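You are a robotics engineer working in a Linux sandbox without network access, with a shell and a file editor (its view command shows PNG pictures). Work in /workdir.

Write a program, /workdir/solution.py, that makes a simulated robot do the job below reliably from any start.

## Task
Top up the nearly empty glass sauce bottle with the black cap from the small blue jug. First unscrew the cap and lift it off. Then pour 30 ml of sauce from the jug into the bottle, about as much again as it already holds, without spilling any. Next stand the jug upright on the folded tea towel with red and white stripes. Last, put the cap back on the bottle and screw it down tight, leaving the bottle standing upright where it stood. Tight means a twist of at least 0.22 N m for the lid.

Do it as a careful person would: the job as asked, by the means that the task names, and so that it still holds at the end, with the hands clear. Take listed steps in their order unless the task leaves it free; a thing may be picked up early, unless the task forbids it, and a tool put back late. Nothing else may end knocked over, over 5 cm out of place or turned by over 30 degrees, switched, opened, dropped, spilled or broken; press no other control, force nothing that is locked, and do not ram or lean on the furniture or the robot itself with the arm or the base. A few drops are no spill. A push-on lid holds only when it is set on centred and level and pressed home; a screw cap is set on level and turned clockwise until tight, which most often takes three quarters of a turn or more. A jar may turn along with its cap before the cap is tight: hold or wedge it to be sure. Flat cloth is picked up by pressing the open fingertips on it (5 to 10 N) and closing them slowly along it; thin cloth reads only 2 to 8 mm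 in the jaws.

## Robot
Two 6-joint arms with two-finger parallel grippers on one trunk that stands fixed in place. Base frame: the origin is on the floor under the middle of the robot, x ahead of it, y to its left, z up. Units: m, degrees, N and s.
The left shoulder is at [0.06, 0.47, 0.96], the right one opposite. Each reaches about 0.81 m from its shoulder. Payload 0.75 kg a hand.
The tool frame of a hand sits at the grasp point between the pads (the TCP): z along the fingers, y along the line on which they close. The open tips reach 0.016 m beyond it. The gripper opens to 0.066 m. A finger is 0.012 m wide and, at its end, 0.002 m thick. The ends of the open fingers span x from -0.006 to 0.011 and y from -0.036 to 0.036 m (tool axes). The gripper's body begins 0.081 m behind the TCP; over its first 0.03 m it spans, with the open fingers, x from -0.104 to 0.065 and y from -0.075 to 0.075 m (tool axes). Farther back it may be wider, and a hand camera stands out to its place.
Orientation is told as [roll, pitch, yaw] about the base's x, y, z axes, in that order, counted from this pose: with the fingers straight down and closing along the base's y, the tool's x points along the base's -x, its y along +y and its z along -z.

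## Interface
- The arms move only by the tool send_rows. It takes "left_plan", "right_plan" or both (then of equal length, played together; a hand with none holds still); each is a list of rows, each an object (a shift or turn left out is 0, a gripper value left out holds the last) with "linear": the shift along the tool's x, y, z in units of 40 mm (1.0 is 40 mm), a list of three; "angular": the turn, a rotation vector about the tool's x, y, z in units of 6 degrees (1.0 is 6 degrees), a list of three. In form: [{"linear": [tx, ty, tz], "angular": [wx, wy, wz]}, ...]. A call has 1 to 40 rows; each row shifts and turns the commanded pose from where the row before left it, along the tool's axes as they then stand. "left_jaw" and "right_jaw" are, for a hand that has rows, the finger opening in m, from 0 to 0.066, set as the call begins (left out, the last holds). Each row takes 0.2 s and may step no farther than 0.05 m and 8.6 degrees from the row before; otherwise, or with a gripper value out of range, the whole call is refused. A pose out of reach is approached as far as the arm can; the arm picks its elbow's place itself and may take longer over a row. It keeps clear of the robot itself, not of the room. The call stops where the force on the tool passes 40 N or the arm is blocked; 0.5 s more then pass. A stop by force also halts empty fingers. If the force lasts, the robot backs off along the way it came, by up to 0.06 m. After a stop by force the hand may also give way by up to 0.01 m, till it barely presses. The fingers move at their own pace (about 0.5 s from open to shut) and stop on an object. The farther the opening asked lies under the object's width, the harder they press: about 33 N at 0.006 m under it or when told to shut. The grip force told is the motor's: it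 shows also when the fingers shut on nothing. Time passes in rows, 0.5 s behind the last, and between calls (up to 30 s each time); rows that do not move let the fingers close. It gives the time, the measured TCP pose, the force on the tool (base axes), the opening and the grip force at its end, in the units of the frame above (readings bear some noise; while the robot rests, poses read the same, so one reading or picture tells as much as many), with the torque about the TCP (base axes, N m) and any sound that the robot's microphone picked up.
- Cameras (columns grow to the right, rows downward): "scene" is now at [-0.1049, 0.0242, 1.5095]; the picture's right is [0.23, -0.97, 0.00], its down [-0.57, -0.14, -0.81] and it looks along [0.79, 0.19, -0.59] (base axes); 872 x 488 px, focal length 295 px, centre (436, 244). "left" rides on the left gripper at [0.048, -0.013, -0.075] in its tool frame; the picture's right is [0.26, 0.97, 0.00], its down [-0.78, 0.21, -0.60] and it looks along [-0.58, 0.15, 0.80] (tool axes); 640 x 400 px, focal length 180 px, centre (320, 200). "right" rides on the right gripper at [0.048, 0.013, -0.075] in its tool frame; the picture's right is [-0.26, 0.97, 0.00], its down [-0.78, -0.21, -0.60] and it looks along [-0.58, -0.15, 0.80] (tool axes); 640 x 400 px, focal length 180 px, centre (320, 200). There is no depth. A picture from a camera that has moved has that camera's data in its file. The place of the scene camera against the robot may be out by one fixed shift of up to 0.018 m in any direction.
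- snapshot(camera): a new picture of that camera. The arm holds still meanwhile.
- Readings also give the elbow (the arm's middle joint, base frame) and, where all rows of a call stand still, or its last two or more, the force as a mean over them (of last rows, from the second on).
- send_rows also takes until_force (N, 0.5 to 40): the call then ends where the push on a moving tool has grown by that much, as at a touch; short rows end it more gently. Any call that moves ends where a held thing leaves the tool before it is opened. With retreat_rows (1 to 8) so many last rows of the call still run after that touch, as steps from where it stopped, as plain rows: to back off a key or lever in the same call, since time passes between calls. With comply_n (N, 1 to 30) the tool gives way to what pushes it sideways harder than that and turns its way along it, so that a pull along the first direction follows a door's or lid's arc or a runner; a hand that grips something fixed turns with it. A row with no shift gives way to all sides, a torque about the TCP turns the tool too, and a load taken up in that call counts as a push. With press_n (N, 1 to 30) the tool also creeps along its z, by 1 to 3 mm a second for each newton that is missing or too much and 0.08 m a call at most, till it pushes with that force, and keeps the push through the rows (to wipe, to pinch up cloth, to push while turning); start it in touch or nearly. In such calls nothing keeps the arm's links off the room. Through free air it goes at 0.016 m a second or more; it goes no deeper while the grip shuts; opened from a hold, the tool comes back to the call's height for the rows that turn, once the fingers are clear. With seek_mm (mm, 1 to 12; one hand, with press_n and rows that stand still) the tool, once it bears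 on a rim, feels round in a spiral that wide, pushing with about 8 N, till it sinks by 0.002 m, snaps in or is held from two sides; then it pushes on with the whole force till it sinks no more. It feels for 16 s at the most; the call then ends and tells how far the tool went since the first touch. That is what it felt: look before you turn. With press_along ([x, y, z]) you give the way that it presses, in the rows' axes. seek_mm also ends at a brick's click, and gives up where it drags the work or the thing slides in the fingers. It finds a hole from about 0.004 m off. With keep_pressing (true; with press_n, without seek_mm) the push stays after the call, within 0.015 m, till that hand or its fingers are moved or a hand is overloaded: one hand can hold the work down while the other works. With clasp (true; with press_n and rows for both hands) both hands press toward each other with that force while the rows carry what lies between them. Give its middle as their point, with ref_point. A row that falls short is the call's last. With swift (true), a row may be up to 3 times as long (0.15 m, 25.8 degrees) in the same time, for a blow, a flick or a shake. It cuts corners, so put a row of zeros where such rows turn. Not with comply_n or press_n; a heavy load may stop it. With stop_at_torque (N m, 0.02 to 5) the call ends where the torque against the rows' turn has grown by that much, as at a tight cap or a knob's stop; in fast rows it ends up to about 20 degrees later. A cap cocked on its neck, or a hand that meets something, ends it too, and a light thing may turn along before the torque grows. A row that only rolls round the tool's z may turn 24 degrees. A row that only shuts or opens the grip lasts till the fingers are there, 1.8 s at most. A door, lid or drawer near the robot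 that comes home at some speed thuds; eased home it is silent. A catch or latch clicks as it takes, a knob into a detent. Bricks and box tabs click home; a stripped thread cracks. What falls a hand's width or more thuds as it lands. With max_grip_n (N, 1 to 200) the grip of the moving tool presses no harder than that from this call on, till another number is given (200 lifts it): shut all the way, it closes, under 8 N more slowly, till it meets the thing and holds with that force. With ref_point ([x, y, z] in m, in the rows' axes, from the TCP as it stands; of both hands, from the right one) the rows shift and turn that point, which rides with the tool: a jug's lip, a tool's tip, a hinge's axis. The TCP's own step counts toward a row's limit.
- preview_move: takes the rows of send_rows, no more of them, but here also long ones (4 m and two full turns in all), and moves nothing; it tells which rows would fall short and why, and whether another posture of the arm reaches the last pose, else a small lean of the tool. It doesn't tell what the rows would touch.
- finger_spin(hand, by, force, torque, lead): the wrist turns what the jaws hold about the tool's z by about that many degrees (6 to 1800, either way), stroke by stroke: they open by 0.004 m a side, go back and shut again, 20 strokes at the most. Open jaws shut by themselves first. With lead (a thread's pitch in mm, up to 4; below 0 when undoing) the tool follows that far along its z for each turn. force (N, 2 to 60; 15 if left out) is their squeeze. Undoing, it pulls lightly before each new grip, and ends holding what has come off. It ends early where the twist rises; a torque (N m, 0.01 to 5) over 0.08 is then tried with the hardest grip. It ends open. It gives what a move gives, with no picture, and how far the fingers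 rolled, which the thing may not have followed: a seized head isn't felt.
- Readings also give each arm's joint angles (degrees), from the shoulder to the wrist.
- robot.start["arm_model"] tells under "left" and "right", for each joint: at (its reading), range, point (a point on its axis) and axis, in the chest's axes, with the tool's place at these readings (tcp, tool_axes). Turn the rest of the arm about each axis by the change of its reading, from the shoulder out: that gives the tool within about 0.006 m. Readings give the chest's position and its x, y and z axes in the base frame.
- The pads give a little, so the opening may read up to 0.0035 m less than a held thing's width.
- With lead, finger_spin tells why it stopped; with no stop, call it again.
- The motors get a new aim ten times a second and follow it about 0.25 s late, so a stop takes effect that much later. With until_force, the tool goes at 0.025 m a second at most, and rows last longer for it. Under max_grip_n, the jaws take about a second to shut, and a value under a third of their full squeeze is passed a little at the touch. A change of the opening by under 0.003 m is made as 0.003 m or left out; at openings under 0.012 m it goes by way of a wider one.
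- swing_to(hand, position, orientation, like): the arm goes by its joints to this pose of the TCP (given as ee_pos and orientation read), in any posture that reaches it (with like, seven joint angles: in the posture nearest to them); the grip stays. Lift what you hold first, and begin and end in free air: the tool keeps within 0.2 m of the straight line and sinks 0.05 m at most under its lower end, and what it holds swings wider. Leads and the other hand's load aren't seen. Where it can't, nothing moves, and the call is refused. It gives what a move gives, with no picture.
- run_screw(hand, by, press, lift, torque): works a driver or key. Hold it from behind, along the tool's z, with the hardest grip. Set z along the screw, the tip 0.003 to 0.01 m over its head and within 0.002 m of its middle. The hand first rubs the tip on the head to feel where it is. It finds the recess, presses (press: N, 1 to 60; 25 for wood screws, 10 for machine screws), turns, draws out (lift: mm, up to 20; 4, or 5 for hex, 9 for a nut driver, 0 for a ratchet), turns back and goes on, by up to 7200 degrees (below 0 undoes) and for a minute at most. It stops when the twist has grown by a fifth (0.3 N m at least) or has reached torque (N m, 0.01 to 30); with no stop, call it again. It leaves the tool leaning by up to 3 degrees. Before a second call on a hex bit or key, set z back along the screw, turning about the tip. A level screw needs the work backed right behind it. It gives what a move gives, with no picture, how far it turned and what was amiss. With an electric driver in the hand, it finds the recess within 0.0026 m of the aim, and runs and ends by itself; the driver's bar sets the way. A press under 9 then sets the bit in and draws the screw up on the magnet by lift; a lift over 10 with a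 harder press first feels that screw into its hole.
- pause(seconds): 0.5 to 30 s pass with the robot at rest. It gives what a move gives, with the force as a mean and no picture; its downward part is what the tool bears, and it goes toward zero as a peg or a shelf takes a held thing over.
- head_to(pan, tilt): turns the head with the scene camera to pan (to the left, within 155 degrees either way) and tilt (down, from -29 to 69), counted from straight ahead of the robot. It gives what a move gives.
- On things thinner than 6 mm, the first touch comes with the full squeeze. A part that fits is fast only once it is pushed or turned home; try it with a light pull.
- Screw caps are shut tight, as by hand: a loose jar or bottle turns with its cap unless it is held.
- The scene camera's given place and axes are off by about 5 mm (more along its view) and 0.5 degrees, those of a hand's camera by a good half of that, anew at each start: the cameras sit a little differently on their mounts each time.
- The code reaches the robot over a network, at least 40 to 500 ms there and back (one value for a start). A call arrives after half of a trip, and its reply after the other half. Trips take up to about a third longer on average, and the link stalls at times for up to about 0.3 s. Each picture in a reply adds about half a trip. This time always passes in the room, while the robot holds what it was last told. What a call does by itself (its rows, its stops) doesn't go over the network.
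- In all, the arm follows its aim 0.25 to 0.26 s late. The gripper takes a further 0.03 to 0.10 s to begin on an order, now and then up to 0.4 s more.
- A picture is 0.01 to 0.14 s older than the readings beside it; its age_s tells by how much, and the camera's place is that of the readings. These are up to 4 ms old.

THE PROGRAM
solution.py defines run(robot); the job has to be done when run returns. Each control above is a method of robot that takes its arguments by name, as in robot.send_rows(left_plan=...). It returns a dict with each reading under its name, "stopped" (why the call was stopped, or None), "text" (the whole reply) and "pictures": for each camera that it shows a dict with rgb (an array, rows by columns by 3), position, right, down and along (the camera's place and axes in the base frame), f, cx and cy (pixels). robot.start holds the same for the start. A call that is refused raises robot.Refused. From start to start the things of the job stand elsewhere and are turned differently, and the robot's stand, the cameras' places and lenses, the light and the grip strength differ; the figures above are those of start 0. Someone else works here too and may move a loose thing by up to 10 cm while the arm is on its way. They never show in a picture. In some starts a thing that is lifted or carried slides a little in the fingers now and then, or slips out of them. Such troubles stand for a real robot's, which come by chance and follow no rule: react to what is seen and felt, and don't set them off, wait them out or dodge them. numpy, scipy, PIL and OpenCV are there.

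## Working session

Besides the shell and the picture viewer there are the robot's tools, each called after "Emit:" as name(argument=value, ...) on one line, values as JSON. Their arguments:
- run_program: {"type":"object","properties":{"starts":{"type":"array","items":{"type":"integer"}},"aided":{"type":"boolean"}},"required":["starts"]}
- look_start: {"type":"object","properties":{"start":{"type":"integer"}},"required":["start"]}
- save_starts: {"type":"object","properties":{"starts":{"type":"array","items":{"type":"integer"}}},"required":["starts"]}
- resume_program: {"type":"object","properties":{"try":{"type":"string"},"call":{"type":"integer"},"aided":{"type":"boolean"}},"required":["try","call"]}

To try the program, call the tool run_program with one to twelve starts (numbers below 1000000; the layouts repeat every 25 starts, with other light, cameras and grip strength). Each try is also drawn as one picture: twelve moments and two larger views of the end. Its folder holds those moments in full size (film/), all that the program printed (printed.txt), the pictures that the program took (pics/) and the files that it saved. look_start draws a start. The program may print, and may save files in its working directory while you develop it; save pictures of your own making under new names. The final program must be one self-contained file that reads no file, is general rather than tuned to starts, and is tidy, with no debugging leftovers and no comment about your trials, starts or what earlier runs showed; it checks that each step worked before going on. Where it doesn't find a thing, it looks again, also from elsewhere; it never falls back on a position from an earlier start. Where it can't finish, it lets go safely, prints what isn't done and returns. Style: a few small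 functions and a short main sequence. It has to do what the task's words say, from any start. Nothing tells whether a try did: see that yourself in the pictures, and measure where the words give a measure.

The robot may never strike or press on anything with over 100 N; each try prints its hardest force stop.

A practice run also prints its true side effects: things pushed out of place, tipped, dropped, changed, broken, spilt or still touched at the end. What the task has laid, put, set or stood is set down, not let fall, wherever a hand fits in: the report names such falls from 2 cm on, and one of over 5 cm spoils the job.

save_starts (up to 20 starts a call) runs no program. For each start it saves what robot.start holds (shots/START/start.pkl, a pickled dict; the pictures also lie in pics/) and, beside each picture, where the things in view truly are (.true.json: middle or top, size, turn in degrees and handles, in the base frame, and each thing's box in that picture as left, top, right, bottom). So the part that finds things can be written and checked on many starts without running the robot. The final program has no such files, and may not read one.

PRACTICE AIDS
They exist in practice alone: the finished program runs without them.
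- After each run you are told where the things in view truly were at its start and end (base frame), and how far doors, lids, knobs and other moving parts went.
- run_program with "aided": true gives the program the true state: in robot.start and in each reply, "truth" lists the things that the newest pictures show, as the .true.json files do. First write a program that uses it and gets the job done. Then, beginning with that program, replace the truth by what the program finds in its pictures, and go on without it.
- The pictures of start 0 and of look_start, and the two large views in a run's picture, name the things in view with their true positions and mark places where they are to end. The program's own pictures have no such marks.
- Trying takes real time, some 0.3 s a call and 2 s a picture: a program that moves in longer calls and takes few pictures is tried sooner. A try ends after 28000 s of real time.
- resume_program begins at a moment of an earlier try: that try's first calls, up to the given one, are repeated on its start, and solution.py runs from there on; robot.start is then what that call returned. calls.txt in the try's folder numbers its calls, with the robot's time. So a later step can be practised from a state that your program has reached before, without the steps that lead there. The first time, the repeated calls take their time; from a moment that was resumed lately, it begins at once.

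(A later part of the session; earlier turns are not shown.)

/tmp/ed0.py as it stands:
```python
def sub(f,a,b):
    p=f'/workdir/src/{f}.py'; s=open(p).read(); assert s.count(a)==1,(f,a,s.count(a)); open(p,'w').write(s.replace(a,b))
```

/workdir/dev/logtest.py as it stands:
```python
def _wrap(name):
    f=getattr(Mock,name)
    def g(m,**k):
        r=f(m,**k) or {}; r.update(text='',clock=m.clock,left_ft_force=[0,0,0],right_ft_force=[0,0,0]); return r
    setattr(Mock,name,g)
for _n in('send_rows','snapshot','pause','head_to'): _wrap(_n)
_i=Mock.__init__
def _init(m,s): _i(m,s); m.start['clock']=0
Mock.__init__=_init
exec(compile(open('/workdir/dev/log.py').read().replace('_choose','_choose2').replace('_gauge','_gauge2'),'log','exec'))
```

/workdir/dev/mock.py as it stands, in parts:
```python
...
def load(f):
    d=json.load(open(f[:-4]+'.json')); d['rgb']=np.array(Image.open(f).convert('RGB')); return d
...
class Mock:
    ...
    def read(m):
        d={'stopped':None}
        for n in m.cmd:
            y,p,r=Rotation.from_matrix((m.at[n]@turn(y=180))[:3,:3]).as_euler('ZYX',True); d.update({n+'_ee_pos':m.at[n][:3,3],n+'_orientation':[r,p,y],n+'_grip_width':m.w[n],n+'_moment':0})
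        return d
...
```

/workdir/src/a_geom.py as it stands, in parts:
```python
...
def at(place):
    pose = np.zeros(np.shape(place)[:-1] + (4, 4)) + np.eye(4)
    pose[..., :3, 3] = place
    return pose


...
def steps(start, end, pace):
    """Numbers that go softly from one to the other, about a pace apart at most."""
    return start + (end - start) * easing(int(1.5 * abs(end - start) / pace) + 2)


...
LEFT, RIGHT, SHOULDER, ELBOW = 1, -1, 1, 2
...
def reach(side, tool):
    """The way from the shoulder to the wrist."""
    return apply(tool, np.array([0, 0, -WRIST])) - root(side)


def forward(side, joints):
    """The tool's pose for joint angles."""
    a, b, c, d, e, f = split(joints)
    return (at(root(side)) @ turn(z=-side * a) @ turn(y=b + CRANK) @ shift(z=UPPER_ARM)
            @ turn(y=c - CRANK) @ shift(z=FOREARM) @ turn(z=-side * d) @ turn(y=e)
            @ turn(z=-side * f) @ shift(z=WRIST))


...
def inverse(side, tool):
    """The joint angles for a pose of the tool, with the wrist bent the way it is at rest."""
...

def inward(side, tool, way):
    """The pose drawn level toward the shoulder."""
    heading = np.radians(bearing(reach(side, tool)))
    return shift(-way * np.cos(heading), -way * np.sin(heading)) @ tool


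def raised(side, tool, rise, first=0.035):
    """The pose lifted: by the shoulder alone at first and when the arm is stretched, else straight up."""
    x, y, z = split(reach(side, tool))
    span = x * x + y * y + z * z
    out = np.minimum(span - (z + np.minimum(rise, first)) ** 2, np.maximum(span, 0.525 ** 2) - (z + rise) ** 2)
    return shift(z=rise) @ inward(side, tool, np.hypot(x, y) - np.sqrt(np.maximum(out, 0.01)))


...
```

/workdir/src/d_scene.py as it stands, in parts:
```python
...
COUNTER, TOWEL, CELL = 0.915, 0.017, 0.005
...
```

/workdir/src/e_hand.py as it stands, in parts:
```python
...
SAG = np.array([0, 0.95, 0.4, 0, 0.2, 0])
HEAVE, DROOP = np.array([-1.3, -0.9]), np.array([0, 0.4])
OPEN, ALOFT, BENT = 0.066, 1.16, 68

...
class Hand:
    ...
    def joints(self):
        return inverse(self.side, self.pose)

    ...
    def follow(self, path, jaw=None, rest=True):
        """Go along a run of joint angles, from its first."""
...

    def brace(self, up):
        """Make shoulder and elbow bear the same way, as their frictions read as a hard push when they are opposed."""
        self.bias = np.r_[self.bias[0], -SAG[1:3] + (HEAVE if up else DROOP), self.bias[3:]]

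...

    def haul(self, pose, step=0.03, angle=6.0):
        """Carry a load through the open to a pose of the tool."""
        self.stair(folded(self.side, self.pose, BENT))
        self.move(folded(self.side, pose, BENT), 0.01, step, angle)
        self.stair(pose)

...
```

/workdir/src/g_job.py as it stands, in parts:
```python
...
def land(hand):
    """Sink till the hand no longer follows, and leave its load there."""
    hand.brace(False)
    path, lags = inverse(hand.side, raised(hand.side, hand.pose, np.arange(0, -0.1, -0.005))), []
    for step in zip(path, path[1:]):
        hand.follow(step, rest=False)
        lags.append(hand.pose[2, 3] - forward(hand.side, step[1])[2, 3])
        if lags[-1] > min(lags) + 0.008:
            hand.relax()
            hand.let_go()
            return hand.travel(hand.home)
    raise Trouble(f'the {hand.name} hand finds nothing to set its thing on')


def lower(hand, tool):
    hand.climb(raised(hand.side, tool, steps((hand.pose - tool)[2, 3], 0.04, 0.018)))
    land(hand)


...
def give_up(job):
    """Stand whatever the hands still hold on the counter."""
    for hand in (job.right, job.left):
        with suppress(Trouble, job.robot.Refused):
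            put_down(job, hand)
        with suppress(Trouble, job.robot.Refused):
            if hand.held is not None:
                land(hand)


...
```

```bash
cd /workdir; cat /tmp/ed0.py - > /tmp/ed.py <<'E'
s=open('/workdir/src/e_hand.py').read()
a=s.index("    def brace("); b=s.index("    def haul(")
s=s[:a]+'''    def ladder(self, poses):
        """The joint angles for raising or sinking a load through the poses, going on from the present aim.

        A stretched arm keeps shoulder and elbow turning the same way, as their frictions read as a hard push when opposed.
        """
        poses = np.concatenate([[self.pose], poses])
        path = inverse(self.side, poses)
        self.bias, arm = inverse(self.side, self.aim) - path[0], path[:, SHOULDER:ELBOW + 1]
        if path[:, ELBOW].min() < BENT:
            way, creep = np.sign(sum(arm[-1] - arm[0])), np.outer(range(len(path)), CREEP)
            arm[:] = way * (np.maximum.accumulate(way * arm - creep) + creep)
        return inverse(self.side, steady(self.side, poses, path))

    def climb(self, poses):
        self.follow(self.ladder(poses))

    def stair(self, pose):
        """Stretch or fold the arm one joint at a time."""
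        goal = inverse(self.side, pose)
        fold = goal[ELBOW] - self.joints[ELBOW]
        if abs(fold) > 3:
            for joint in (SHOULDER, ELBOW) if fold > 0 else (ELBOW, SHOULDER):
                turns = np.outer(steps(0, (goal - self.joints)[joint], 2.5), np.arange(6) == joint)
                self.climb(steady(self.side, self.pose, self.joints + turns))

'''+s[b:]
open('/workdir/src/e_hand.py','w').write(s)
sub('e_hand',"HEAVE, DROOP = np.array([-1.3, -0.9]), np.array([0, 0.4])\n","CREEP = 0.05, 0.1\n")
sub('a_geom',"def inward(",'''def steady(side, tool, joints):
    """The tool, turned as it is, with its wrist where these joint angles have it."""
    return at(reach(side, forward(side, joints)) - reach(side, tool)) @ tool


def inward(''')
sub('g_job','''    hand.brace(False)
    path, lags = inverse(hand.side, raised(hand.side, hand.pose, np.arange(0, -0.1, -0.005))), []''','''    path, lags = hand.ladder(raised(hand.side, hand.pose, -0.005 * np.arange(1, 20))), []''')
sub('g_job',"(hand.pose - tool)[2, 3], 0.04, 0.018)","(hand.pose - tool)[2, 3], 0.045, 0.018)")
sub('g_job',"            if hand.held is not None:\n                land(hand)","            if hand.held is not None and hand.load[2, 3] < COUNTER + 0.08:\n                land(hand)")
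E
python3 /tmp/ed.py; export OMP_NUM_THREADS=1 OPENBLAS_NUM_THREADS=1; (for o in "[0,0,0]" "[2,2,3]"; do SOFT=$o python3 dev/mock.py "[0,21]"; done > /tmp/m0 2>&1 & for o in "[-3,-3,-3]" "[3,3,-3]"; do SOFT=$o python3 dev/mock.py "[0,21]"; done > /tmp/m1 2>&1; wait); cat /tmp/m0 /tmp/m1 | grep "^  F\|Try\|Err" | cut -c1-400
```

```text
  F
  F
Trying to put the cap back on and screw it tight: the cap is not tight.
  F unsc:l=41(grip_cap/swing49r2e41) scre:l=42(grip_cap/swing175r2e41) retu:lbottle=34(set_down/lower/land/relax228r3e50)
Trying to put the cap back on and screw it tight: the cap is not tight.
  F unsc:l=41(grip_cap/swing49r2e41) scre:l=42(let_go/move185r7e41)
  F retu:lbottle=33(set_down/lower/land/relax206r3e50)
  F
Trying to put the cap back on and screw it tight: the cap is not tight.
  F
Trying to put the cap back on and screw it tight: the cap is not tight.
  F scre:l=44(let_go/move183r6e39)
```

```bash
cd /workdir; ls; cat mk.sh dv.sh mock.sh; wc -l src/*
```

```text
__pycache__
dev
dv.sh
mk.sh
mock.sh
pics
runs
shots
solution.py
src
src_old1
src_old2
src_old3
src_old4
src_old5
start0
#!/bin/bash
cd /workdir; cat src/a_geom.py > solution.py; for f in b_vis c_fit d_scene e_hand f_plan g_job; do printf '\n\n' >> solution.py; python3 -c "print(open('src/$f.py').read().strip())" >> solution.py; done
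for f in "$@"; do cat dev/$f.py >> solution.py; done; python3 -m py_compile solution.py
cd /workdir; ./mk.sh log; python3 - <<P
s=open('/workdir/solution.py').read(); a="for _ in range(5):\n        try:"; assert s.count(a)==1; open('/workdir/solution.py','w').write(s.replace(a,a.replace('5','${1:-3}')))
P
export OMP_NUM_THREADS=1 OPENBLAS_NUM_THREADS=1; cd /workdir; R=${1:-"range(25)"}; (python3 dev/mock.py "list($R)[::2]" > /tmp/m0 2>&1 & python3 dev/mock.py "list($R)[1::2]" > /tmp/m1 2>&1; wait); cat /tmp/m0 /tmp/m1 | grep -v '^ *$' | sed -E 's/calls [0-9]+ clock [0-9]+//; s/(trickle|fetch_[a-z_]*)\///g'
  188 src/a_geom.py
  127 src/b_vis.py
  206 src/c_fit.py
   92 src/d_scene.py
  189 src/e_hand.py
  313 src/f_plan.py
  553 src/g_job.py
 1668 total
```

```bash
cd /workdir; cat src/a_geom.py src/e_hand.py
```

```text
"""Top up the sauce bottle from the blue jug.

The arms' readings are centimetres off, so every grasp and the pour are steered by fitting models
of the things to pictures from the hands. Poses are 4 x 4 matrices, in metres and degrees.
"""
from collections import namedtuple
from contextlib import suppress
from functools import cached_property
from itertools import cycle, islice, product
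from types import SimpleNamespace

import cv2
import numpy as np
from numpy.linalg import inv, norm
from scipy.ndimage import distance_transform_edt, gaussian_filter1d
from scipy.spatial.distance import cdist
from scipy.spatial.transform import Rotation


class Trouble(Exception):
    """A step could not be done."""


# ---------------------------------------------------------------- geometry (arrays give stacks of poses)

def vector(*parts):
    return np.stack(np.broadcast_arrays(*parts), -1)


def split(vectors):
    return np.moveaxis(vectors, -1, 0)


def at(place):
    pose = np.zeros(np.shape(place)[:-1] + (4, 4)) + np.eye(4)
    pose[..., :3, 3] = place
    return pose


def shift(x=0.0, y=0.0, z=0.0):
    return at(vector(x, y, z))


def turn(x=0.0, y=0.0, z=0.0):
    """The pose that turns by a rotation vector."""
    twist = vector(x, y, z)
    pose = at(0 * twist)
    pose[..., :3, :3] = Rotation.from_rotvec(twist.reshape(-1, 3), degrees=True).as_matrix().reshape(*twist.shape, 3)
    return pose


def spin(pose):
    """The rotation vector of a pose."""
    return Rotation.from_matrix(pose[..., :3, :3].reshape(-1, 3, 3)).as_rotvec(degrees=True).reshape(*pose.shape[:-2], 3)


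def origin(pose):
    return pose[..., :3, 3]


def put(pose, place):
    """The same orientation at another place."""
    return at(place - origin(pose)) @ pose


def apply(pose, points):
    return points @ pose[..., :3, :3].swapaxes(-1, -2) + (origin(pose)[..., None, :] if np.ndim(points) > 1 else origin(pose))


def nudge(pose, way, twist, pivot):
    """Turn about the pivot, and shift."""
    return at(pivot + way) @ turn(*split(twist)) @ at(-pivot) @ pose


def bearing(way):
    return np.degrees(np.arctan2(way[..., 1], way[..., 0]))


def wrap(angle):
    return (angle + 180) % 360 - 180


def lean(pose):
    return np.degrees(np.arccos(np.clip(pose[..., 2, 2], -1, 1)))


def upright(pose):
    """The same axis and foot, without the turn about that axis."""
    sideways = np.cross([0, 0, 1], pose[:3, 2])
    return put(turn(*sideways / (norm(sideways) + 1e-9) * lean(pose)), origin(pose))


def pointing(heading, dip, roll=0.0):
    """Fingers toward a heading, dipped below the level; without roll the camera is underneath."""
    return turn(z=heading) @ turn(y=dip + 90) @ turn(z=roll)


def easing(count):
    """Shares of a way that starts and stops softly."""
    return (1 - np.cos(np.linspace(0, np.pi, count + 1)[1:])) / 2


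def steps(start, end, pace):
    """Numbers that go softly from one to the other, about a pace apart at most."""
    return start + (end - start) * easing(int(1.5 * abs(end - start) / pace) + 2)


def blend(start, end, shares):
    """Poses on the straight way from one to the other."""
    way, twist = origin(end - start), spin(end @ inv(start))
    return nudge(start, np.multiply.outer(shares, way), np.multiply.outer(shares, twist), origin(start))


def glide(start, end, step=0.03, angle=6.0):
    length = max(norm(origin(end - start)) / step, norm(spin(end @ inv(start))) / angle, 0.5)
    return blend(start, end, easing(int(np.ceil(1.5 * length))))


# ---------------------------------------------------------------- arm kinematics

LEFT, RIGHT, SHOULDER, ELBOW = 1, -1, 1, 2
UPPER_ARM, FOREARM, WRIST, CRANK = 0.3059, 0.3, 0.1997, 11.25
LOWEST = np.array([-170, -100, 28, -168, 10, -168])
HIGHEST = np.array([170, 66, 170, 168, 122, 168])


def root(side):
    return np.array([0.06, 0.47 * side, 0.96])


def reach(side, tool):
    """The way from the shoulder to the wrist."""
    return apply(tool, np.array([0, 0, -WRIST])) - root(side)


def forward(side, joints):
    """The tool's pose for joint angles."""
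    a, b, c, d, e, f = split(joints)
    return (at(root(side)) @ turn(z=-side * a) @ turn(y=b + CRANK) @ shift(z=UPPER_ARM)
            @ turn(y=c - CRANK) @ shift(z=FOREARM) @ turn(z=-side * d) @ turn(y=e)
            @ turn(z=-side * f) @ shift(z=WRIST))


def corner(a, b, c):
    """The angle of a triangle between its first two sides."""
    return np.degrees(np.arccos(np.clip((a * a + b * b - c * c) / (2 * a * b), -1, 1)))


def inverse(side, tool):
    """The joint angles for a pose of the tool, with the wrist bent the way it is at rest."""
    way = reach(side, tool)
    span = norm(way, axis=-1)
    bend = 180 - corner(UPPER_ARM, FOREARM, span)
    lift = np.degrees(np.arccos(way[..., 2] / span)) - corner(UPPER_ARM, span, FOREARM)
    rest = turn(y=-lift - bend) @ turn(z=-bearing(way)) @ tool
    return vector(-side * bearing(way), lift - CRANK, bend + CRANK,
                  -side * bearing(rest[..., :2, 2]), lean(rest), -side * bearing(rest[..., 2, :2] * [-1, 1]))


def leeway(path, elbow=0):
    """The fewest degrees by which a run of joint angles stays within the joints' ranges, the elbow bent."""
    path = np.unwrap(path, axis=0, period=360)
    return np.minimum(path - np.maximum(LOWEST, [-360, -360, elbow, -360, -360, -360]), HIGHEST - path).min((0, -1))


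def steady(side, tool, joints):
    """The tool, turned as it is, with its wrist where these joint angles have it."""
    return at(reach(side, forward(side, joints)) - reach(side, tool)) @ tool


def inward(side, tool, way):
    """The pose drawn level toward the shoulder."""
    heading = np.radians(bearing(reach(side, tool)))
    return shift(-way * np.cos(heading), -way * np.sin(heading)) @ tool


def raised(side, tool, rise, first=0.035):
    """The pose lifted: by the shoulder alone at first and when the arm is stretched, else straight up."""
    x, y, z = split(reach(side, tool))
    span = x * x + y * y + z * z
    out = np.minimum(span - (z + np.minimum(rise, first)) ** 2, np.maximum(span, 0.525 ** 2) - (z + rise) ** 2)
    return shift(z=rise) @ inward(side, tool, np.hypot(x, y) - np.sqrt(np.maximum(out, 0.01)))


def folded(side, tool, elbow):
    """The pose drawn toward the shoulder till the elbow is bent so far."""
    nearer = inward(side, tool, np.arange(0, 0.2, 0.005))
    return nearer[np.argmax(inverse(side, nearer)[:, ELBOW] > elbow)]
# ---------------------------------------------------------------- hands

PLAY = np.array([0.16, 0.9, 0.4, 0.08, 0.15, 0.1])
SAG = np.array([0, 0.95, 0.4, 0, 0.2, 0])
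CREEP = 0.05, 0.1
OPEN, ALOFT, BENT = 0.066, 1.16, 68


def rows_between(start, end):
    way, twist = origin(end - start), spin(inv(start) @ end)
    count = int(max(norm(way) / 0.048, norm(twist) / 8.4)) + 1
    return [{'linear': (way / count @ (start @ turn(*twist * k / count))[:3, :3] / 0.04).tolist(),
             'angular': (twist / count / 6).tolist()} for k in range(count)]


class Hand:
    """An arm with sticky joints: its aim leads by their play while it moves, and rests in the middle of it."""

    def __init__(self, robot, name, readings):
        self.robot, self.name, self.readings = robot, name, readings
        self.side = LEFT if name == 'left' else RIGHT
        self.home, self.aim, self.bias = self.pose, self.pose, -SAG
        self.eye = inv(self.pose) @ find_eye(View(robot.start['pictures'][name]), self.pose, self.opening)
        self.gape, self.held, self.cover = OPEN, None, []

    @property
    def pose(self):
        roll, pitch, yaw = self.readings[self.name + '_orientation']
        return at(self.readings[self.name + '_ee_pos']) @ turn(z=yaw) @ turn(y=pitch) @ turn(x=roll) @ turn(y=180)

    @property
    def joints(self):
        return inverse(self.side, self.pose)

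    @property
    def opening(self):
        return self.readings[self.name + '_grip_width']

    @property
    def load(self):
        """The pose of what the hand holds."""
        if self.held is None:
            raise Trouble(f'the {self.name} hand holds nothing')
        return self.pose @ self.held

    def send(self, rows, jaw=None, **options):
        """Play rows; gives why they were stopped, if they were."""
        if jaw is not None:
            options[self.name + '_jaw'], self.gape = jaw, jaw or self.gape
        for first in range(0, len(rows), 40):
            self.readings.update(self.robot.send_rows(**{self.name + '_plan': rows[first:first + 40]}, **options))
            stopped = self.readings['stopped']
            if stopped:
                self.aim = self.pose
                if 'left the tool' in stopped:
                    self.held = None
                return stopped

    def follow(self, path, jaw=None, rest=True):
        """Go along a run of joint angles, from its first."""
        aims, way, last = [self.aim], np.zeros(6), path[0]
        for joints in path[1:]:
            moving = np.abs(joints - last) > 0.04
            way, last = np.where(moving, np.sign(joints - last), way), np.where(moving, joints, last)
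            aims.append(forward(self.side, joints + self.bias + PLAY * way))
        if rest:
            aims += [aims[-1]] * 3 + [forward(self.side, path[-1] + self.bias)]
        self.aim = aims[-1]
        stopped = self.send([row for pair in zip(aims, aims[1:]) for row in rows_between(*pair)], jaw)
        if stopped:
            raise Trouble(f'the {self.name} hand was stopped: {stopped}')

    def relax(self):
        """Stop pushing on whatever the hand touches."""
        self.follow([self.joints])

    def trace(self, poses, step, angle):
        """The joint angles on straight ways from here through the poses."""
        ways = [glide(start, end, step, angle) for start, end in zip([self.pose, *poses], poses)]
        path = inverse(self.side, np.concatenate([[self.pose], *ways]))
        if leeway(path) < min(-8, leeway(path[:1]) - 1):
            raise Trouble(f'the {self.name} arm cannot go that way')
        return path

    def correct(self, miss):
        self.bias = np.clip(self.bias + miss, -SAG - 1.5, -SAG + 1.5)

    def move(self, pose, within=0.004, step=0.03, angle=6.0):
        """Go straight to a pose, and correct what the friction leaves."""
        path = self.trace([pose], step, angle)
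        self.follow(path)
        for _ in range(3):
            if norm(origin(pose - self.pose)) < within:
                break
            self.correct(path[-1] - self.joints)
            self.follow([self.joints, path[-1]])

    def swing(self, pose, jaw=None):
        """Go to a pose, or as near as the joints allow, by turning them evenly."""
        turns = np.clip(inverse(self.side, folded(self.side, pose, 42)), LOWEST - 4, HIGHEST + 4) - self.joints
        self.bias = -SAG
        self.follow(self.joints + np.outer([0, *easing(int(np.abs(turns).max() / 4) + 3)], turns), jaw)

    def travel(self, pose, jaw=None):
        """Go to a pose by way of the free air over the counter."""
        for stop in (self.pose, pose):
            if stop[2, 3] < ALOFT - 0.02:
                self.swing(raised(self.side, stop, ALOFT - stop[2, 3]))
        self.swing(pose, jaw)

    def ladder(self, poses):
        """The joint angles for raising or sinking a load through the poses, going on from the present aim.

        A stretched arm keeps shoulder and elbow turning the same way, as their frictions read as a hard push when opposed.
        """
        poses = np.concatenate([[self.pose], poses])
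        path = inverse(self.side, poses)
        self.bias, arm = inverse(self.side, self.aim) - path[0], path[:, SHOULDER:ELBOW + 1]
        if path[:, ELBOW].min() < BENT:
            way, creep = np.sign(sum(arm[-1] - arm[0])), np.outer(range(len(path)), CREEP)
            arm[:] = way * (np.maximum.accumulate(way * arm - creep) + creep)
        return inverse(self.side, steady(self.side, poses, path))

    def climb(self, poses):
        self.follow(self.ladder(poses))

    def stair(self, pose):
        """Stretch or fold the arm one joint at a time."""
        goal = inverse(self.side, pose)
        fold = goal[ELBOW] - self.joints[ELBOW]
        if abs(fold) > 3:
            for joint in (SHOULDER, ELBOW) if fold > 0 else (ELBOW, SHOULDER):
                turns = np.outer(steps(0, (goal - self.joints)[joint], 2.5), np.arange(6) == joint)
                self.climb(steady(self.side, self.pose, self.joints + turns))

    def haul(self, pose, step=0.03, angle=6.0):
        """Carry a load through the open to a pose of the tool."""
        self.stair(folded(self.side, self.pose, BENT))
        self.move(folded(self.side, pose, BENT), 0.01, step, angle)
        self.stair(pose)

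    def holding(self, pose, heading):
        """The tool's pose that has the held thing in a pose, but turned so that the fingers point toward a heading."""
        grip = inv(self.held)
        return pose @ turn(z=heading - bearing(grip[:3, 2])) @ grip

    def roll(self, to, step=10, **options):
        """Turn the last joint to an angle; gives whether a stop ended that."""
        angle = self.side * (self.joints[5] - to)
        count = int(abs(angle) / step) + 1
        self.aim = self.aim @ turn(z=angle)
        return bool(self.send([{'angular': [0, 0, angle / count / 6]}] * count, **options))

    def grip(self, opening):
        self.send([{}] * 4, opening)
        return self.opening

    def let_go(self, back=0.07):
        self.grip(self.gape)
        self.held, self.cover = None, []
        self.move(self.pose @ shift(z=-back), 0.012, 0.015)

    def look(self):
        view = View(self.robot.snapshot(camera=self.name)['pictures'][self.name])
        view.pose = self.pose @ self.eye
        view.hide(finger_shape(self.opening) + self.cover, self.pose)
        view.clear[362:] = 0
        return view

    def find(self, shape, guess, loose, tilt, twist=15, least=0.22, view=None):
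        """Where a shape lies by this hand's camera, within about so many metres and degrees of a guess."""
        view = view or self.look()
        pose, quality = locate(view, shape, guess, loose, tilt, twist)
        if quality < least + 0.03:
            pose, quality = best([(pose, quality + 0.01), locate(view, shape, guess, max(loose, 0.025), 10, 30)])
        if quality < least:
            raise Trouble(f'the {self.name} hand does not see its thing where it should be')
        return pose

    def check(self, shape, twist=10):
        """See how the thing sits in the fingers now; a large change has to be plain to be believed."""
        view = self.look()
        found = fit([view], shape, self.load, self.load, [0.002] * 3 + [2] * 3)
        for loose, tilt, doubt in ((0.008, 9, 0.04), (0.025, 18, 0.08)):
            pose, quality = locate(view, shape, self.load, loose, tilt, twist)
            found = best([found, (pose, quality - doubt)])
            if found[1] > 0.23:
                self.held = inv(self.pose) @ found[0]
                return
```

```bash
cd /workdir; cat src/g_job.py
```

```text
# ---------------------------------------------------------------- finding, taking and setting down

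def scene(job):
    return View(job.robot.snapshot(camera='scene')['pictures']['scene'])


def pictures(job):
    """Pictures of the counter: from the head, from the head turned, then from an empty hand."""
    yield scene(job)
    for pan in (32, -12, 10):
        job.robot.head_to(pan=pan, tilt=40)
        yield scene(job)
    for hand in (job.left, job.right):
        if hand.held is None:
            hand.swing(shift(0.38, 0.16 * hand.side, 1.2) @ pointing(-30 * hand.side, 40))
            view = hand.look()
            hand.swing(hand.home)
            yield view


def seek(job, shape, name):
    """Where a thing stands, and the head's picture of the counter."""
    for count, view in enumerate(pictures(job)):
        pose, quality = search(view, shape)
        if find_towel(view)[cells(origin(pose))]:
            pose, quality = best([(pose, quality), search(view, shape, origin(pose) + [0, 0, TOWEL])])
        if quality > 0.27:
            return pose, view if count < 4 else scene(job)
    raise Trouble(f'the {name} is not to be seen on the counter')


def bottle_now(job):
    return bottle_shape(job.level, capped=job.capped)


def approach(hand, shape, guess, least):
    """A first look at a thing from near by."""
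    pose = hand.find(shape, guess, 0.04, 7, 20, least)
    if norm(middle_of(shape, pose) - middle_of(shape, guess)) > 0.055:
        raise Trouble(f'what the {hand.name} hand came for has moved')
    return pose


def take(hand, shape, guess, grip, width, backs, least=0.19):
    """Home in on a thing that is in view and shut on it; grip gives the tool's pose for a pose of the thing."""
    pose = approach(hand, shape, guess, least)
    for back, loose, tilt in zip(backs, (0.015, 0.006), (4, 2)):
        hand.move(grip(pose) @ shift(z=-back), 0.003)
        pose = hand.find(shape, pose, loose, tilt, least=least)
    hand.move(grip(pose), 0.0015, 0.01)
    held = inv(hand.pose) @ pose
    if abs(hand.grip(0) - width) > 0.003:
        raise Trouble(f'the {hand.name} hand did not get a proper hold')
    hand.held = held
    return pose


def grasp(job, hand, shape, seen, grip, width, backs, opening=OPEN):
    """Shut on a thing that the head has seen on the counter; gives its pose by this hand's readings."""
    hand.travel(outlook(hand.side, grip(seen)), opening)
    pose = take(hand, shape, job.drift @ seen, grip, width, backs, 0.22)
    job.drift = at(origin(pose - seen))
    return pose


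def lift_off(hand, shape):
    """Raise a thing a little, and put it back if it does not sit firmly."""
    stood, grasped, width = hand.load, hand.held, hand.opening
    hand.climb(raised(hand.side, hand.pose, steps(0, 0.035, 0.006)))
    hand.check(shape)
    slid = hand.held @ inv(grasped)
    if norm(origin(slid)) > 0.01 or norm(spin(slid)[:2]) > 16 or abs(hand.opening - width) > 0.0025:
        set_down(hand, stood @ inv(hand.held), 0.04)
        raise Trouble(f'what the {hand.name} hand lifted slid in its fingers')


def hoist(job, hand, height):
    rise = COUNTER + job.drift[2, 3] + height - hand.load[2, 3]
    if rise > 0.01:
        hand.climb(raised(hand.side, hand.pose, steps(0, rise, 0.018), 0))


def land(hand):
    """Sink till the hand no longer follows, and leave its load there."""
    path, lags = hand.ladder(raised(hand.side, hand.pose, -0.005 * np.arange(1, 20))), []
    for step in zip(path, path[1:]):
        hand.follow(step, rest=False)
        lags.append(hand.pose[2, 3] - forward(hand.side, step[1])[2, 3])
        if lags[-1] > min(lags) + 0.008:
            hand.relax()
            hand.let_go()
            return hand.travel(hand.home)
    raise Trouble(f'the {hand.name} hand finds nothing to set its thing on')


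def lower(hand, tool):
    hand.climb(raised(hand.side, tool, steps((hand.pose - tool)[2, 3], 0.045, 0.018)))
    land(hand)


def set_down(hand, tool, height):
    hand.haul(raised(hand.side, tool, height), 0.022, 4.5)
    lower(hand, tool)


def put_down(job, hand):
    """Stand what a hand holds anywhere on the bare counter."""
    hoist(job, hand, 0.22)
    grip = inv(hand.held)
    set_down(hand, job.drift @ plan_anywhere(Survey(scene(job)), hand.side, grip) @ grip, 0.2)


def park(job):
    """Take what the right hand holds out of the head's view of the counter."""
    right = job.right
    if norm(origin(right.load - ASIDE)) > 0.05:
        if right.load[2, 3] < COUNTER + 0.18:
            hoist(job, right, 0.22)
        right.haul(parked(inv(right.held)))


def fetch_by_neck(job):
    """The left hand lifts the shut bottle."""
    shape = bottle_now(job)
    seen, view = seek(job, shape, 'bottle')
    heading, dip = plan_bottle_pick(Survey(view, [(shape, seen)]), seen)
    stood = grasp(job, job.left, shape, seen, lambda pose: upright(pose) @ neck_grip(heading, dip), 0.024, [0.05])
    job.first = job.first or SimpleNamespace(seen=seen, stood=stood, heading=heading, dip=dip)
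    lift_off(job.left, shape)
    hoist(job, job.left, 0.135)


def fetch_by_body(job):
    """The right hand lifts the bottle, anew if that has slid down to its shoulder."""
    if job.right.held is not None and job.right.opening < 0.042:
        job.right.check(bottle_now(job))
        put_down(job, job.right)
    if job.right.held is None:
        shape = bottle_now(job)
        seen, view = seek(job, shape, 'bottle')
        heading = plan_body_pick(Survey(view, [(shape, seen)], jug_posts(job.jug)), seen)
        grasp(job, job.right, shape, seen, lambda pose: upright(pose) @ body_grip(heading), 0.046, (0.085, 0.05))
        lift_off(job.right, shape)
        park(job)


def fetch_jug(job):
    """The right hand lifts the jug by its handle."""
    if job.right.held is None:
        seen, view = seek(job, JUG, 'jug')
        job.side = plan_handle(Survey(view, [(JUG, seen)]), seen)
        grasp(job, job.right, JUG, seen, lambda pose: pose @ handle_grip(job.side), 0.009, (0.06, 0.03), 0.032)
        lift_off(job.right, JUG)
    park(job)


# ---------------------------------------------------------------- the cap

def offer(job):
    """Hold the bottle aslant, its top toward the left hand; gives its shape with the sauce lying level."""
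    right = job.right
    if lean(right.load) < 15:
        right.move(right.holding(STATION, 90), 0.01)
        right.move(right.holding(TILTED, 90))
    shape = bottle_shape(job.level, right.load[2, :3], job.capped)
    right.check(shape[job.capped:])
    return shape


def grip_cap(job, roll):
    """Shut the left hand on the cap, which is on the bottle."""
    left = job.left
    left.swing(TILTED @ cap_grip(roll) @ shift(0.04, 0, -0.095), 0.048)
    shape = offer(job)
    take(left, shape, job.right.load, lambda pose: upright(pose) @ cap_grip(roll), 0.0285, (0.05, 0.027))
    left.check(shape)
    hold_cap(left, turn(x=180) @ upright(turn(x=180) @ left.held @ shift(z=0.1558)))


def hold_cap(left, held):
    """Note where the middle of the cap's open end is in the hand."""
    left.held, left.cover = held, [apply(held, piece) for piece in LID[1].pieces]


def check_cap(left):
    """See how far the cap has slid in the fingers."""
    view = left.look()
    view.pose, view.clear = left.eye, np.ones_like(view.clear)
    guesses = [shift(x, 0, z) @ left.held for x, z in product((-0.003, 0, 0.003), np.arange(-0.002, 0.013, 0.002))]
    held, quality = best(fit([view], LID, guess, guess, [0.005, 3e-4, 0.01, 0.3, 5, 0.3]) for guess in guesses)
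    if quality > 0.28:
        hold_cap(left, held)


def withdraw(job):
    """Draw the left hand away from the bottle, with the cap if a light pull shows it loose."""
    left, right = job.left, job.right
    before = inv(right.pose) @ left.pose
    left.follow(left.trace([left.pose @ shift(z=-0.014)], 0.004, 2))
    job.capped = bool((inv(right.pose @ before) @ left.pose)[2, 3] > -0.007 or left.opening < 0.02)
    if job.capped:
        left.relax()
        left.let_go()
    else:
        left.move(left.pose @ shift(z=-0.05), 0.01, 0.01)


def seat_cap(job, across):
    """Hook the cap's lower edge over the neck, tip it on, and leave it there if the thread takes it."""
    left, right = job.left, job.right

    def over(bottle, ahead, height, tilt):
        return upright(bottle) @ turn(z=90) @ shift(ahead / 1000, across, MOUTH + height / 1000) @ turn(y=tilt) @ inv(left.held)

    def feel(*keys):
        left.follow(left.trace([over(bottle, *key) for key in keys], 0.002, 2), rest=False)
        return [1000 * ((inv(base) @ left.load)[2, 3] - MOUTH) for base in (bottle, right.pose @ link)]

    if lean(right.load) < 15:
        left.swing(over(TILTED, 5, 80, 22))
    check_cap(left)
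    shape, bottle = offer(job), right.load
    for height, loose, tilt in ((45, 0.03, 7), (20, 0.008, 3), (12, 0.004, 2)):
        left.move(over(bottle, 5, height, 22), 0.002)
        bottle = left.find(shape, bottle, loose, tilt, least=0.19)
    link = inv(right.pose) @ bottle
    left.move(over(bottle, 5, 10, 22), 0.001)
    touch, rim = feel((5, -6, 22))
    sunk = rim - feel((5, touch + 2, 22), (-6, touch + 1.5, 22), (-5, touch - 4, 0), (-1, touch - 12, 0))[1]
    job.turned = 0
    if sunk > 1:
        twist(job, -160, step=6, stop_at_torque=0.35)
        left.relax()
    withdraw(job)


def twist(job, to, **options):
    """Turn the cap till the last joint has an angle; gives whether the cap stopped that, and how far it went."""
    start = job.left.joints[5]
    stopped = job.left.roll(to, **options)
    job.turned += start - job.left.joints[5]
    return stopped and job.left.held is not None, start - job.left.joints[5]


def tighten(job):
    """Turn the cap clockwise; gives whether it resisted twice at the same place."""
    for count in range(5):
        stopped, angle = twist(job, -160, step=6, stop_at_torque=0.35)
        if not stopped or (count and angle < 30):
            return stopped
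    return False


# ---------------------------------------------------------------- the sauce

FIRST_LEVEL, WANTED, PER_MM, PER_DEGREE = 24, 30, 1.51, 4


def lacking(job):
    """How many millilitres are still to be poured."""
    return WANTED - PER_MM * (job.level - FIRST_LEVEL)


class Pour:
    """The jug over the open bottle, watched by the left hand. Pictures and the jug are told from the bottle's foot."""

    def __init__(self, job, seen, heading):
        self.job, self.left, self.right, self.heading = job, job.left, job.right, heading
        self.bottle, self.base, self.held = job.drift @ seen, upright(job.drift @ seen), job.right.held
        self.start, self.first, self.tilt, self.goal = job.level, None, 0, None

    @property
    def jug(self):
        return inv(self.base) @ self.right.pose @ self.held

    def tool(self, *stage):
        return self.base @ pouring(self.heading, *stage) @ inv(self.held)

    def steer(self, tilt, *offsets):
        tool = self.tool(tilt, *offsets)
        self.right.move(tool, 0.002, 0.01, 2)
        self.tilt, self.goal = tilt, inverse(RIGHT, tool)

    def tip(self, by):
        """Turn the jug about its lip, with no rest in which the stream could break off."""
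        path = [self.goal, *inverse(RIGHT, self.tool(steps(self.tilt, self.tilt + by, 4)))]
        self.right.correct(0.4 * (self.goal - self.right.joints))
        self.tilt, self.goal = self.tilt + by, path[-1]
        self.right.follow(path, rest=False)

    def look(self, lookout=None):
        """A picture from where the left hand is, or from a lookout."""
        if lookout is not None and norm(origin(upright(self.bottle) @ lookout - self.left.pose)) > 0.015:
            self.left.move(upright(self.bottle) @ lookout, 0.01)
        view = self.left.look()
        if lookout is not None:
            self.bottle = self.left.find(bottle_now(self.job), self.bottle, 0.01, 4, view=view)
        view.pose = inv(upright(self.bottle)) @ view.pose
        return view

    def align(self, lookouts, loose, tilt):
        """Find the jug from two heights, as one picture does not tell how far away it is."""
        views = [self.look(lookout) for lookout in lookouts]
        jug = self.left.find(JUG, self.jug, loose, tilt, tilt, view=views[0])
        depths = np.outer(np.linspace(-0.02, 0.02, 9), views[0].ray(views[0].project(middle_of(JUG, jug))))
        jug, quality = best(fit(views, JUG, guess, jug, [0.02] * 3 + [10] * 3) for guess in at(depths) @ jug)
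        if quality < 0.22:
            raise Trouble('the two pictures of the jug do not agree')
        self.base = at(apply(self.right.pose @ self.held, LIP) - apply(jug, LIP))
        self.held, self.first = inv(self.right.pose) @ self.base @ jug, views[-1]

    def track(self, view):
        """Correct the lip's place across the line of sight."""
        jug, quality = fit([view], JUG, self.jug, self.jug, [0.005] * 3 + [2.5] * 3)
        lip = apply(jug if quality > 0.24 else self.left.find(JUG, self.jug, 0.005, 2.5, 2.5, view=view), LIP)
        miss, sight = lip - apply(self.jug, LIP), view.ray(view.project(lip))
        miss -= sight * (miss @ sight)
        if norm(miss) > 0.008:
            raise Trouble('the jug has slid in the fingers')
        self.base = at(-miss) @ self.base

    def watch(self):
        """Read the sauce's level and follow the lip; gives how much has run since the last look."""
        job, view, bottle = self.job, self.look(), inv(upright(self.bottle)) @ self.bottle
        noise, before = register(view, self.first), lacking(job)
        if fit([view], bottle_now(job), bottle, bottle, [0.001] * 3 + [0.5] * 3)[1] < 0.2:
            raise Trouble('the bottle is no longer under the spout')
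        job.level = gauge(view, self.first, bearing(bottle[:3, 0]), self.start, noise)
        self.track(view)
        return before - lacking(job)

    def dose(self, slack):
        """Tilt on till enough has run or is on its way, or till more sauce is dammed up at the lip than is lacking."""
        job = self.job
        self.steer(job.brim - 4 if job.brim else 36)
        run = self.watch()
        try:
            while lacking(job) > 1 + 0.6 * run and self.tilt < (job.brim or 58) + slack + lacking(job) / PER_DEGREE:
                self.tip(np.clip((lacking(job) - run) / 12, 0.6, 2))
                run = self.watch()
                job.brim = self.tilt if run > 1.2 else job.brim
        finally:
            self.tip(max(-14, 32 - self.tilt))
            job.robot.pause(seconds=2)

    def fill(self):
        for slack in np.arange(0, 8, 1.5):
            self.dose(slack)
            self.watch()
            if lacking(self.job) < 4.5:
                return
        raise Trouble('the jug gives no more sauce')

    def leave(self):
        """Right the jug, and take both hands away."""
        if self.right.held is not None and self.tilt:
            self.right.move(self.tool(*APPROACH[0]), 0.02, 0.015, 4)
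            self.right.move(ready(self.base, self.heading, inv(self.held)), 0.02)
            park(self.job)
        self.left.travel(WAITING)


def find_pour(job):
    """Where the open bottle stands, the spout's heading for it, and the left hand's lookouts."""
    seen, view = seek(job, bottle_now(job), 'open bottle')
    return seen, *plan_pour(Survey(view, [(bottle_now(job), seen)]), job.left.eye, seen, job.side)


# ---------------------------------------------------------------- the steps of the job

def lift_bottle(job):
    """take up the bottle"""
    left, right = job.left, job.right
    if right.held is None:
        if left.held is None:
            fetch_by_neck(job)
        label = -bearing(inv(left.held)[:3, 2])
        left.haul(left.holding(STATION, -55 + np.clip(wrap(-40 - label), -30, 40)))
        right.swing(STATION @ body_grip(90) @ shift(z=-0.12))
        take(right, BOTTLE[2:], left.load, lambda pose: upright(pose) @ body_grip(90), 0.046, [0.06])
        left.let_go(0.1)
        left.swing(left.home)
    right.check(BOTTLE[1:])
    right.haul(parked(inv(right.held)))


def move_jug(job):
    """stand the jug where the right hand can take its handle"""
    left = job.left
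    if left.held is None:
        seen, view = seek(job, JUG, 'jug')
        survey = Survey(view, [(JUG, seen)])
        grip, job.jug = plan_jug_move(survey, left.eye, inv(job.right.held), seen)
        job.height = plan_height(survey, grip, seen, job.jug)
        grasp(job, left, JUG, seen, lambda pose: pose @ grip, 0.06, (0.085, 0.055))
        lift_off(left, JUG)
    hoist(job, left, job.height)
    set_down(left, job.drift @ job.jug @ inv(left.held), job.height)
    job.jug, view = seek(job, JUG, 'jug')
    job.side = plan_handle(Survey(view, [(JUG, job.jug)]), job.jug)


def unscrew(job):
    """unscrew the cap and lift it off"""
    left, right = job.left, job.right
    if job.capped:
        fetch_by_body(job)
        grip_cap(job, 160)
        left.roll(160)
        withdraw(job)
    if job.capped:
        raise Trouble('the cap is still on')
    left.swing(WAITING)
    right.move(right.holding(STATION, 90), 0.01)
    right.haul(parked(inv(right.held)))


def stand_bottle(job):
    """stand the open bottle near the jug"""
    right = job.right
    fetch_by_body(job)
    park(job)
    right.check(bottle_now(job))
    job.jug, view = seek(job, JUG, 'jug')
    job.side = plan_handle(Survey(view, [(JUG, job.jug)]), job.jug)
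    place, job.heading = plan_stand(Survey(view), job.left.eye, inv(right.held), job.jug, job.side)
    set_down(right, right.holding(at(0.7 * origin(job.drift)) @ place, job.heading), 0.2)
    find_pour(job)


def pour(job):
    """pour 30 ml into the bottle"""
    fetch_jug(job)
    seen, heading, (low, high) = find_pour(job)
    stream = Pour(job, seen, heading)
    try:
        job.left.travel(stream.base @ high)
        stream.bottle = approach(job.left, bottle_now(job), stream.bottle, 0.22)
        job.right.move(ready(stream.base, heading, inv(stream.held)), 0.01)
        stream.steer(*APPROACH[0])
        stream.align((low, high), 0.03, 10)
        stream.steer(*APPROACH[1])
        stream.align((high, low), 0.008, 4)
        stream.fill()
    finally:
        stream.leave()


def rest_jug(job):
    """stand the jug on the towel"""
    right = job.right
    fetch_jug(job)
    right.check(JUG)
    bottle, view = seek(job, bottle_now(job), 'open bottle')
    survey = Survey(view, posts=bottle_posts(bottle))
    place = plan_rest(survey, inv(right.held), around(upright(bottle), body_grip(job.heading), BOTTLE_GIRTH))
    tool = job.drift @ place @ inv(right.held)
    right.haul(raised(RIGHT, tool, 0.19), 0.022, 4.5)
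    towel = find_towel(scene(job))
    if (towel & survey.towel).any() and (towel & ~survey.towel).sum() > 0.2 * survey.towel.sum():
        raise Trouble('the towel has moved')
    lower(right, tool)
    job.jug, quality = search(scene(job), JUG, origin(place))
    if quality < 0.25 or survey.cloth[cells(origin(job.jug))] < 0.022:
        raise Trouble('the jug does not stand well on the towel')


def screw_on(job):
    """put the cap back on and screw it tight"""
    left = job.left
    fetch_by_body(job)
    if left.held is not None:
        seat_cap(job, next(job.offsets))
        if not job.capped:
            raise Trouble('the cap did not go onto the neck')
    job.capped = True
    grip_cap(job, -160)
    resisted = tighten(job)
    if resisted and job.turned < 150:
        twist(job, 160)
    withdraw(job)
    if not job.capped or job.turned < (150 if resisted else 600):
        raise Trouble('the cap is not tight')
    left.swing(left.home)


def return_bottle(job):
    """stand the bottle where it stood"""
    left, right, first, shape = job.left, job.right, job.first, bottle_now(job)
    if left.held is None and right.held is None:
        fetch_by_neck(job)
    elif left.held is None:
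        right.move(right.holding(STATION, 90), 0.01)
        right.check(shape[1:], 90)
        heading = -55 + np.clip(wrap(bearing(right.load[:3, 0]) - bearing(first.stood[:3, 0]) + first.heading + 55), -30, 40)
        left.swing(shift(z=-0.045) @ STATION @ neck_grip(heading, first.dip) @ shift(z=-0.12), OPEN)
        take(left, shape, right.load, lambda pose: upright(pose) @ neck_grip(heading, first.dip), 0.024, [0.06])
        right.let_go(0.1)
        right.swing(right.home)
        left.check(shape)
    set_down(left, left.holding(upright(first.stood), first.heading), 0.135)
    bottle, quality = search(scene(job), shape, origin(first.seen))
    if quality < 0.22 or norm(origin(bottle - first.seen)) > 0.03:
        raise Trouble('the bottle does not stand where it stood')


STEPS = [lift_bottle, move_jug, unscrew, stand_bottle, pour, rest_jug, screw_on, return_bottle]


def recover(job):
    """Send the empty hands home, and a hand that has the cap on the bottle."""
    for hand in (job.left, job.right):
        if hand.opening < 0.004 or (job.capped and hand.cover):
            hand.held = None
        if hand.held is None and norm(origin(hand.pose - hand.home)) > 0.04:
            with suppress(Trouble):
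                hand.let_go()
            hand.travel(hand.home)


def attempt(step, job):
    """Try a step a few times; gives whether it worked."""
    for _ in range(5):
        try:
            step(job)
            return True
        except (Trouble, job.robot.Refused) as trouble:
            print(f'Trying to {step.__doc__}: {trouble}.')
        with suppress(Trouble, job.robot.Refused):
            recover(job)
    return False


def give_up(job):
    """Stand whatever the hands still hold on the counter."""
    for hand in (job.right, job.left):
        with suppress(Trouble, job.robot.Refused):
            put_down(job, hand)
        with suppress(Trouble, job.robot.Refused):
            if hand.held is not None and hand.load[2, 3] < COUNTER + 0.08:
                land(hand)


def run(robot):
    readings = dict(robot.start)
    job = SimpleNamespace(robot=robot, left=Hand(robot, 'left', readings), right=Hand(robot, 'right', readings),
                          drift=np.eye(4), first=None, level=FIRST_LEVEL, brim=None, capped=True, turned=0,
                          offsets=cycle((0, 0.0015, -0.0015, 0.003, -0.003)))
    for count, step in enumerate(STEPS):
        if not attempt(step, job):
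            give_up(job)
            return print('Not done:', '; '.join(step.__doc__ for step in STEPS[count:]))
    print('Done.')
```

```bash
export OMP_NUM_THREADS=1 OPENBLAS_NUM_THREADS=1; cd /workdir; ./mk.sh; (timeout 200 python3 dev/mock.py "[7]" 2>&1 | tail -3) & (cd /workdir; timeout 200 python3 dev/mock.py "[0]" 2>&1 | tail -3); wait; ./dv.sh 3; mkdir -p /tmp/lt; cd /tmp/lt; EXTRA="exec(open('/workdir/dev/logtest.py').read())" timeout 200 python3 /workdir/dev/mock.py "[7]" 2>&1 | tail -5
```

```text
== 7 calls 199 clock 650 18s off 1 yaw 45 movejug=0.28 jug[0.36 0.14]h0.165 standbot=0.30 pourpou=0.46[105,90,1,38] takebot=0.41
    stand_bottle:bottle-towel=18(set_down/lower/land65)
== 0 calls 200 clock 652 20s off 1 yaw -70 takebot=0.44 movejug=0.23 jug[0.5  0.06]h0.165 standbot=0.26 pourpou=0.47[105,75,1,25] standtow=0.54
    lift_bottle:bottle-jug=16(fetch_by_neck/hoist/climb7) stand_bottle:bottle-towel=1(set_down/lower/land69) screw_on:bottle-towel=2(fetch_by_body/lift_off/climb144)
log:114: DeprecationWarning: Pickle, copy, and deepcopy support will be removed from itertools in Python 3.14.
Done.
calls 274 clock 649.800000000007 real 18 {'snapshot': 0.0, 'send_rows': 9.2, 'pause': 0.0} cpu 19 MB 185 07:50:54
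== 7 calls 199 clock 650 18s off 1 yaw 45 movejug=0.28 jug[0.36 0.14]h0.165 standbot=0.30 pourpou=0.46[105,90,1,38] takebot=0.41
    lift_bottle:bottle-counter=0(lift_bottle/fetch_by_neck/grasp/take/grip/grip/call/g5) move_jug:jug-counter=0(move_jug/grasp/take/grip/grip/call/g24) stand_bottle:bottle-towel=18(stand_bottle/set_down/lower/land/call/g65) pour:jug-counter=0(pour/fetch_jug/grasp/take/grip/grip/call/g82) screw_on:bottle-counter=-0(screw_on/fetch_by_body/grasp/take/grip/grip/call/g141)
```

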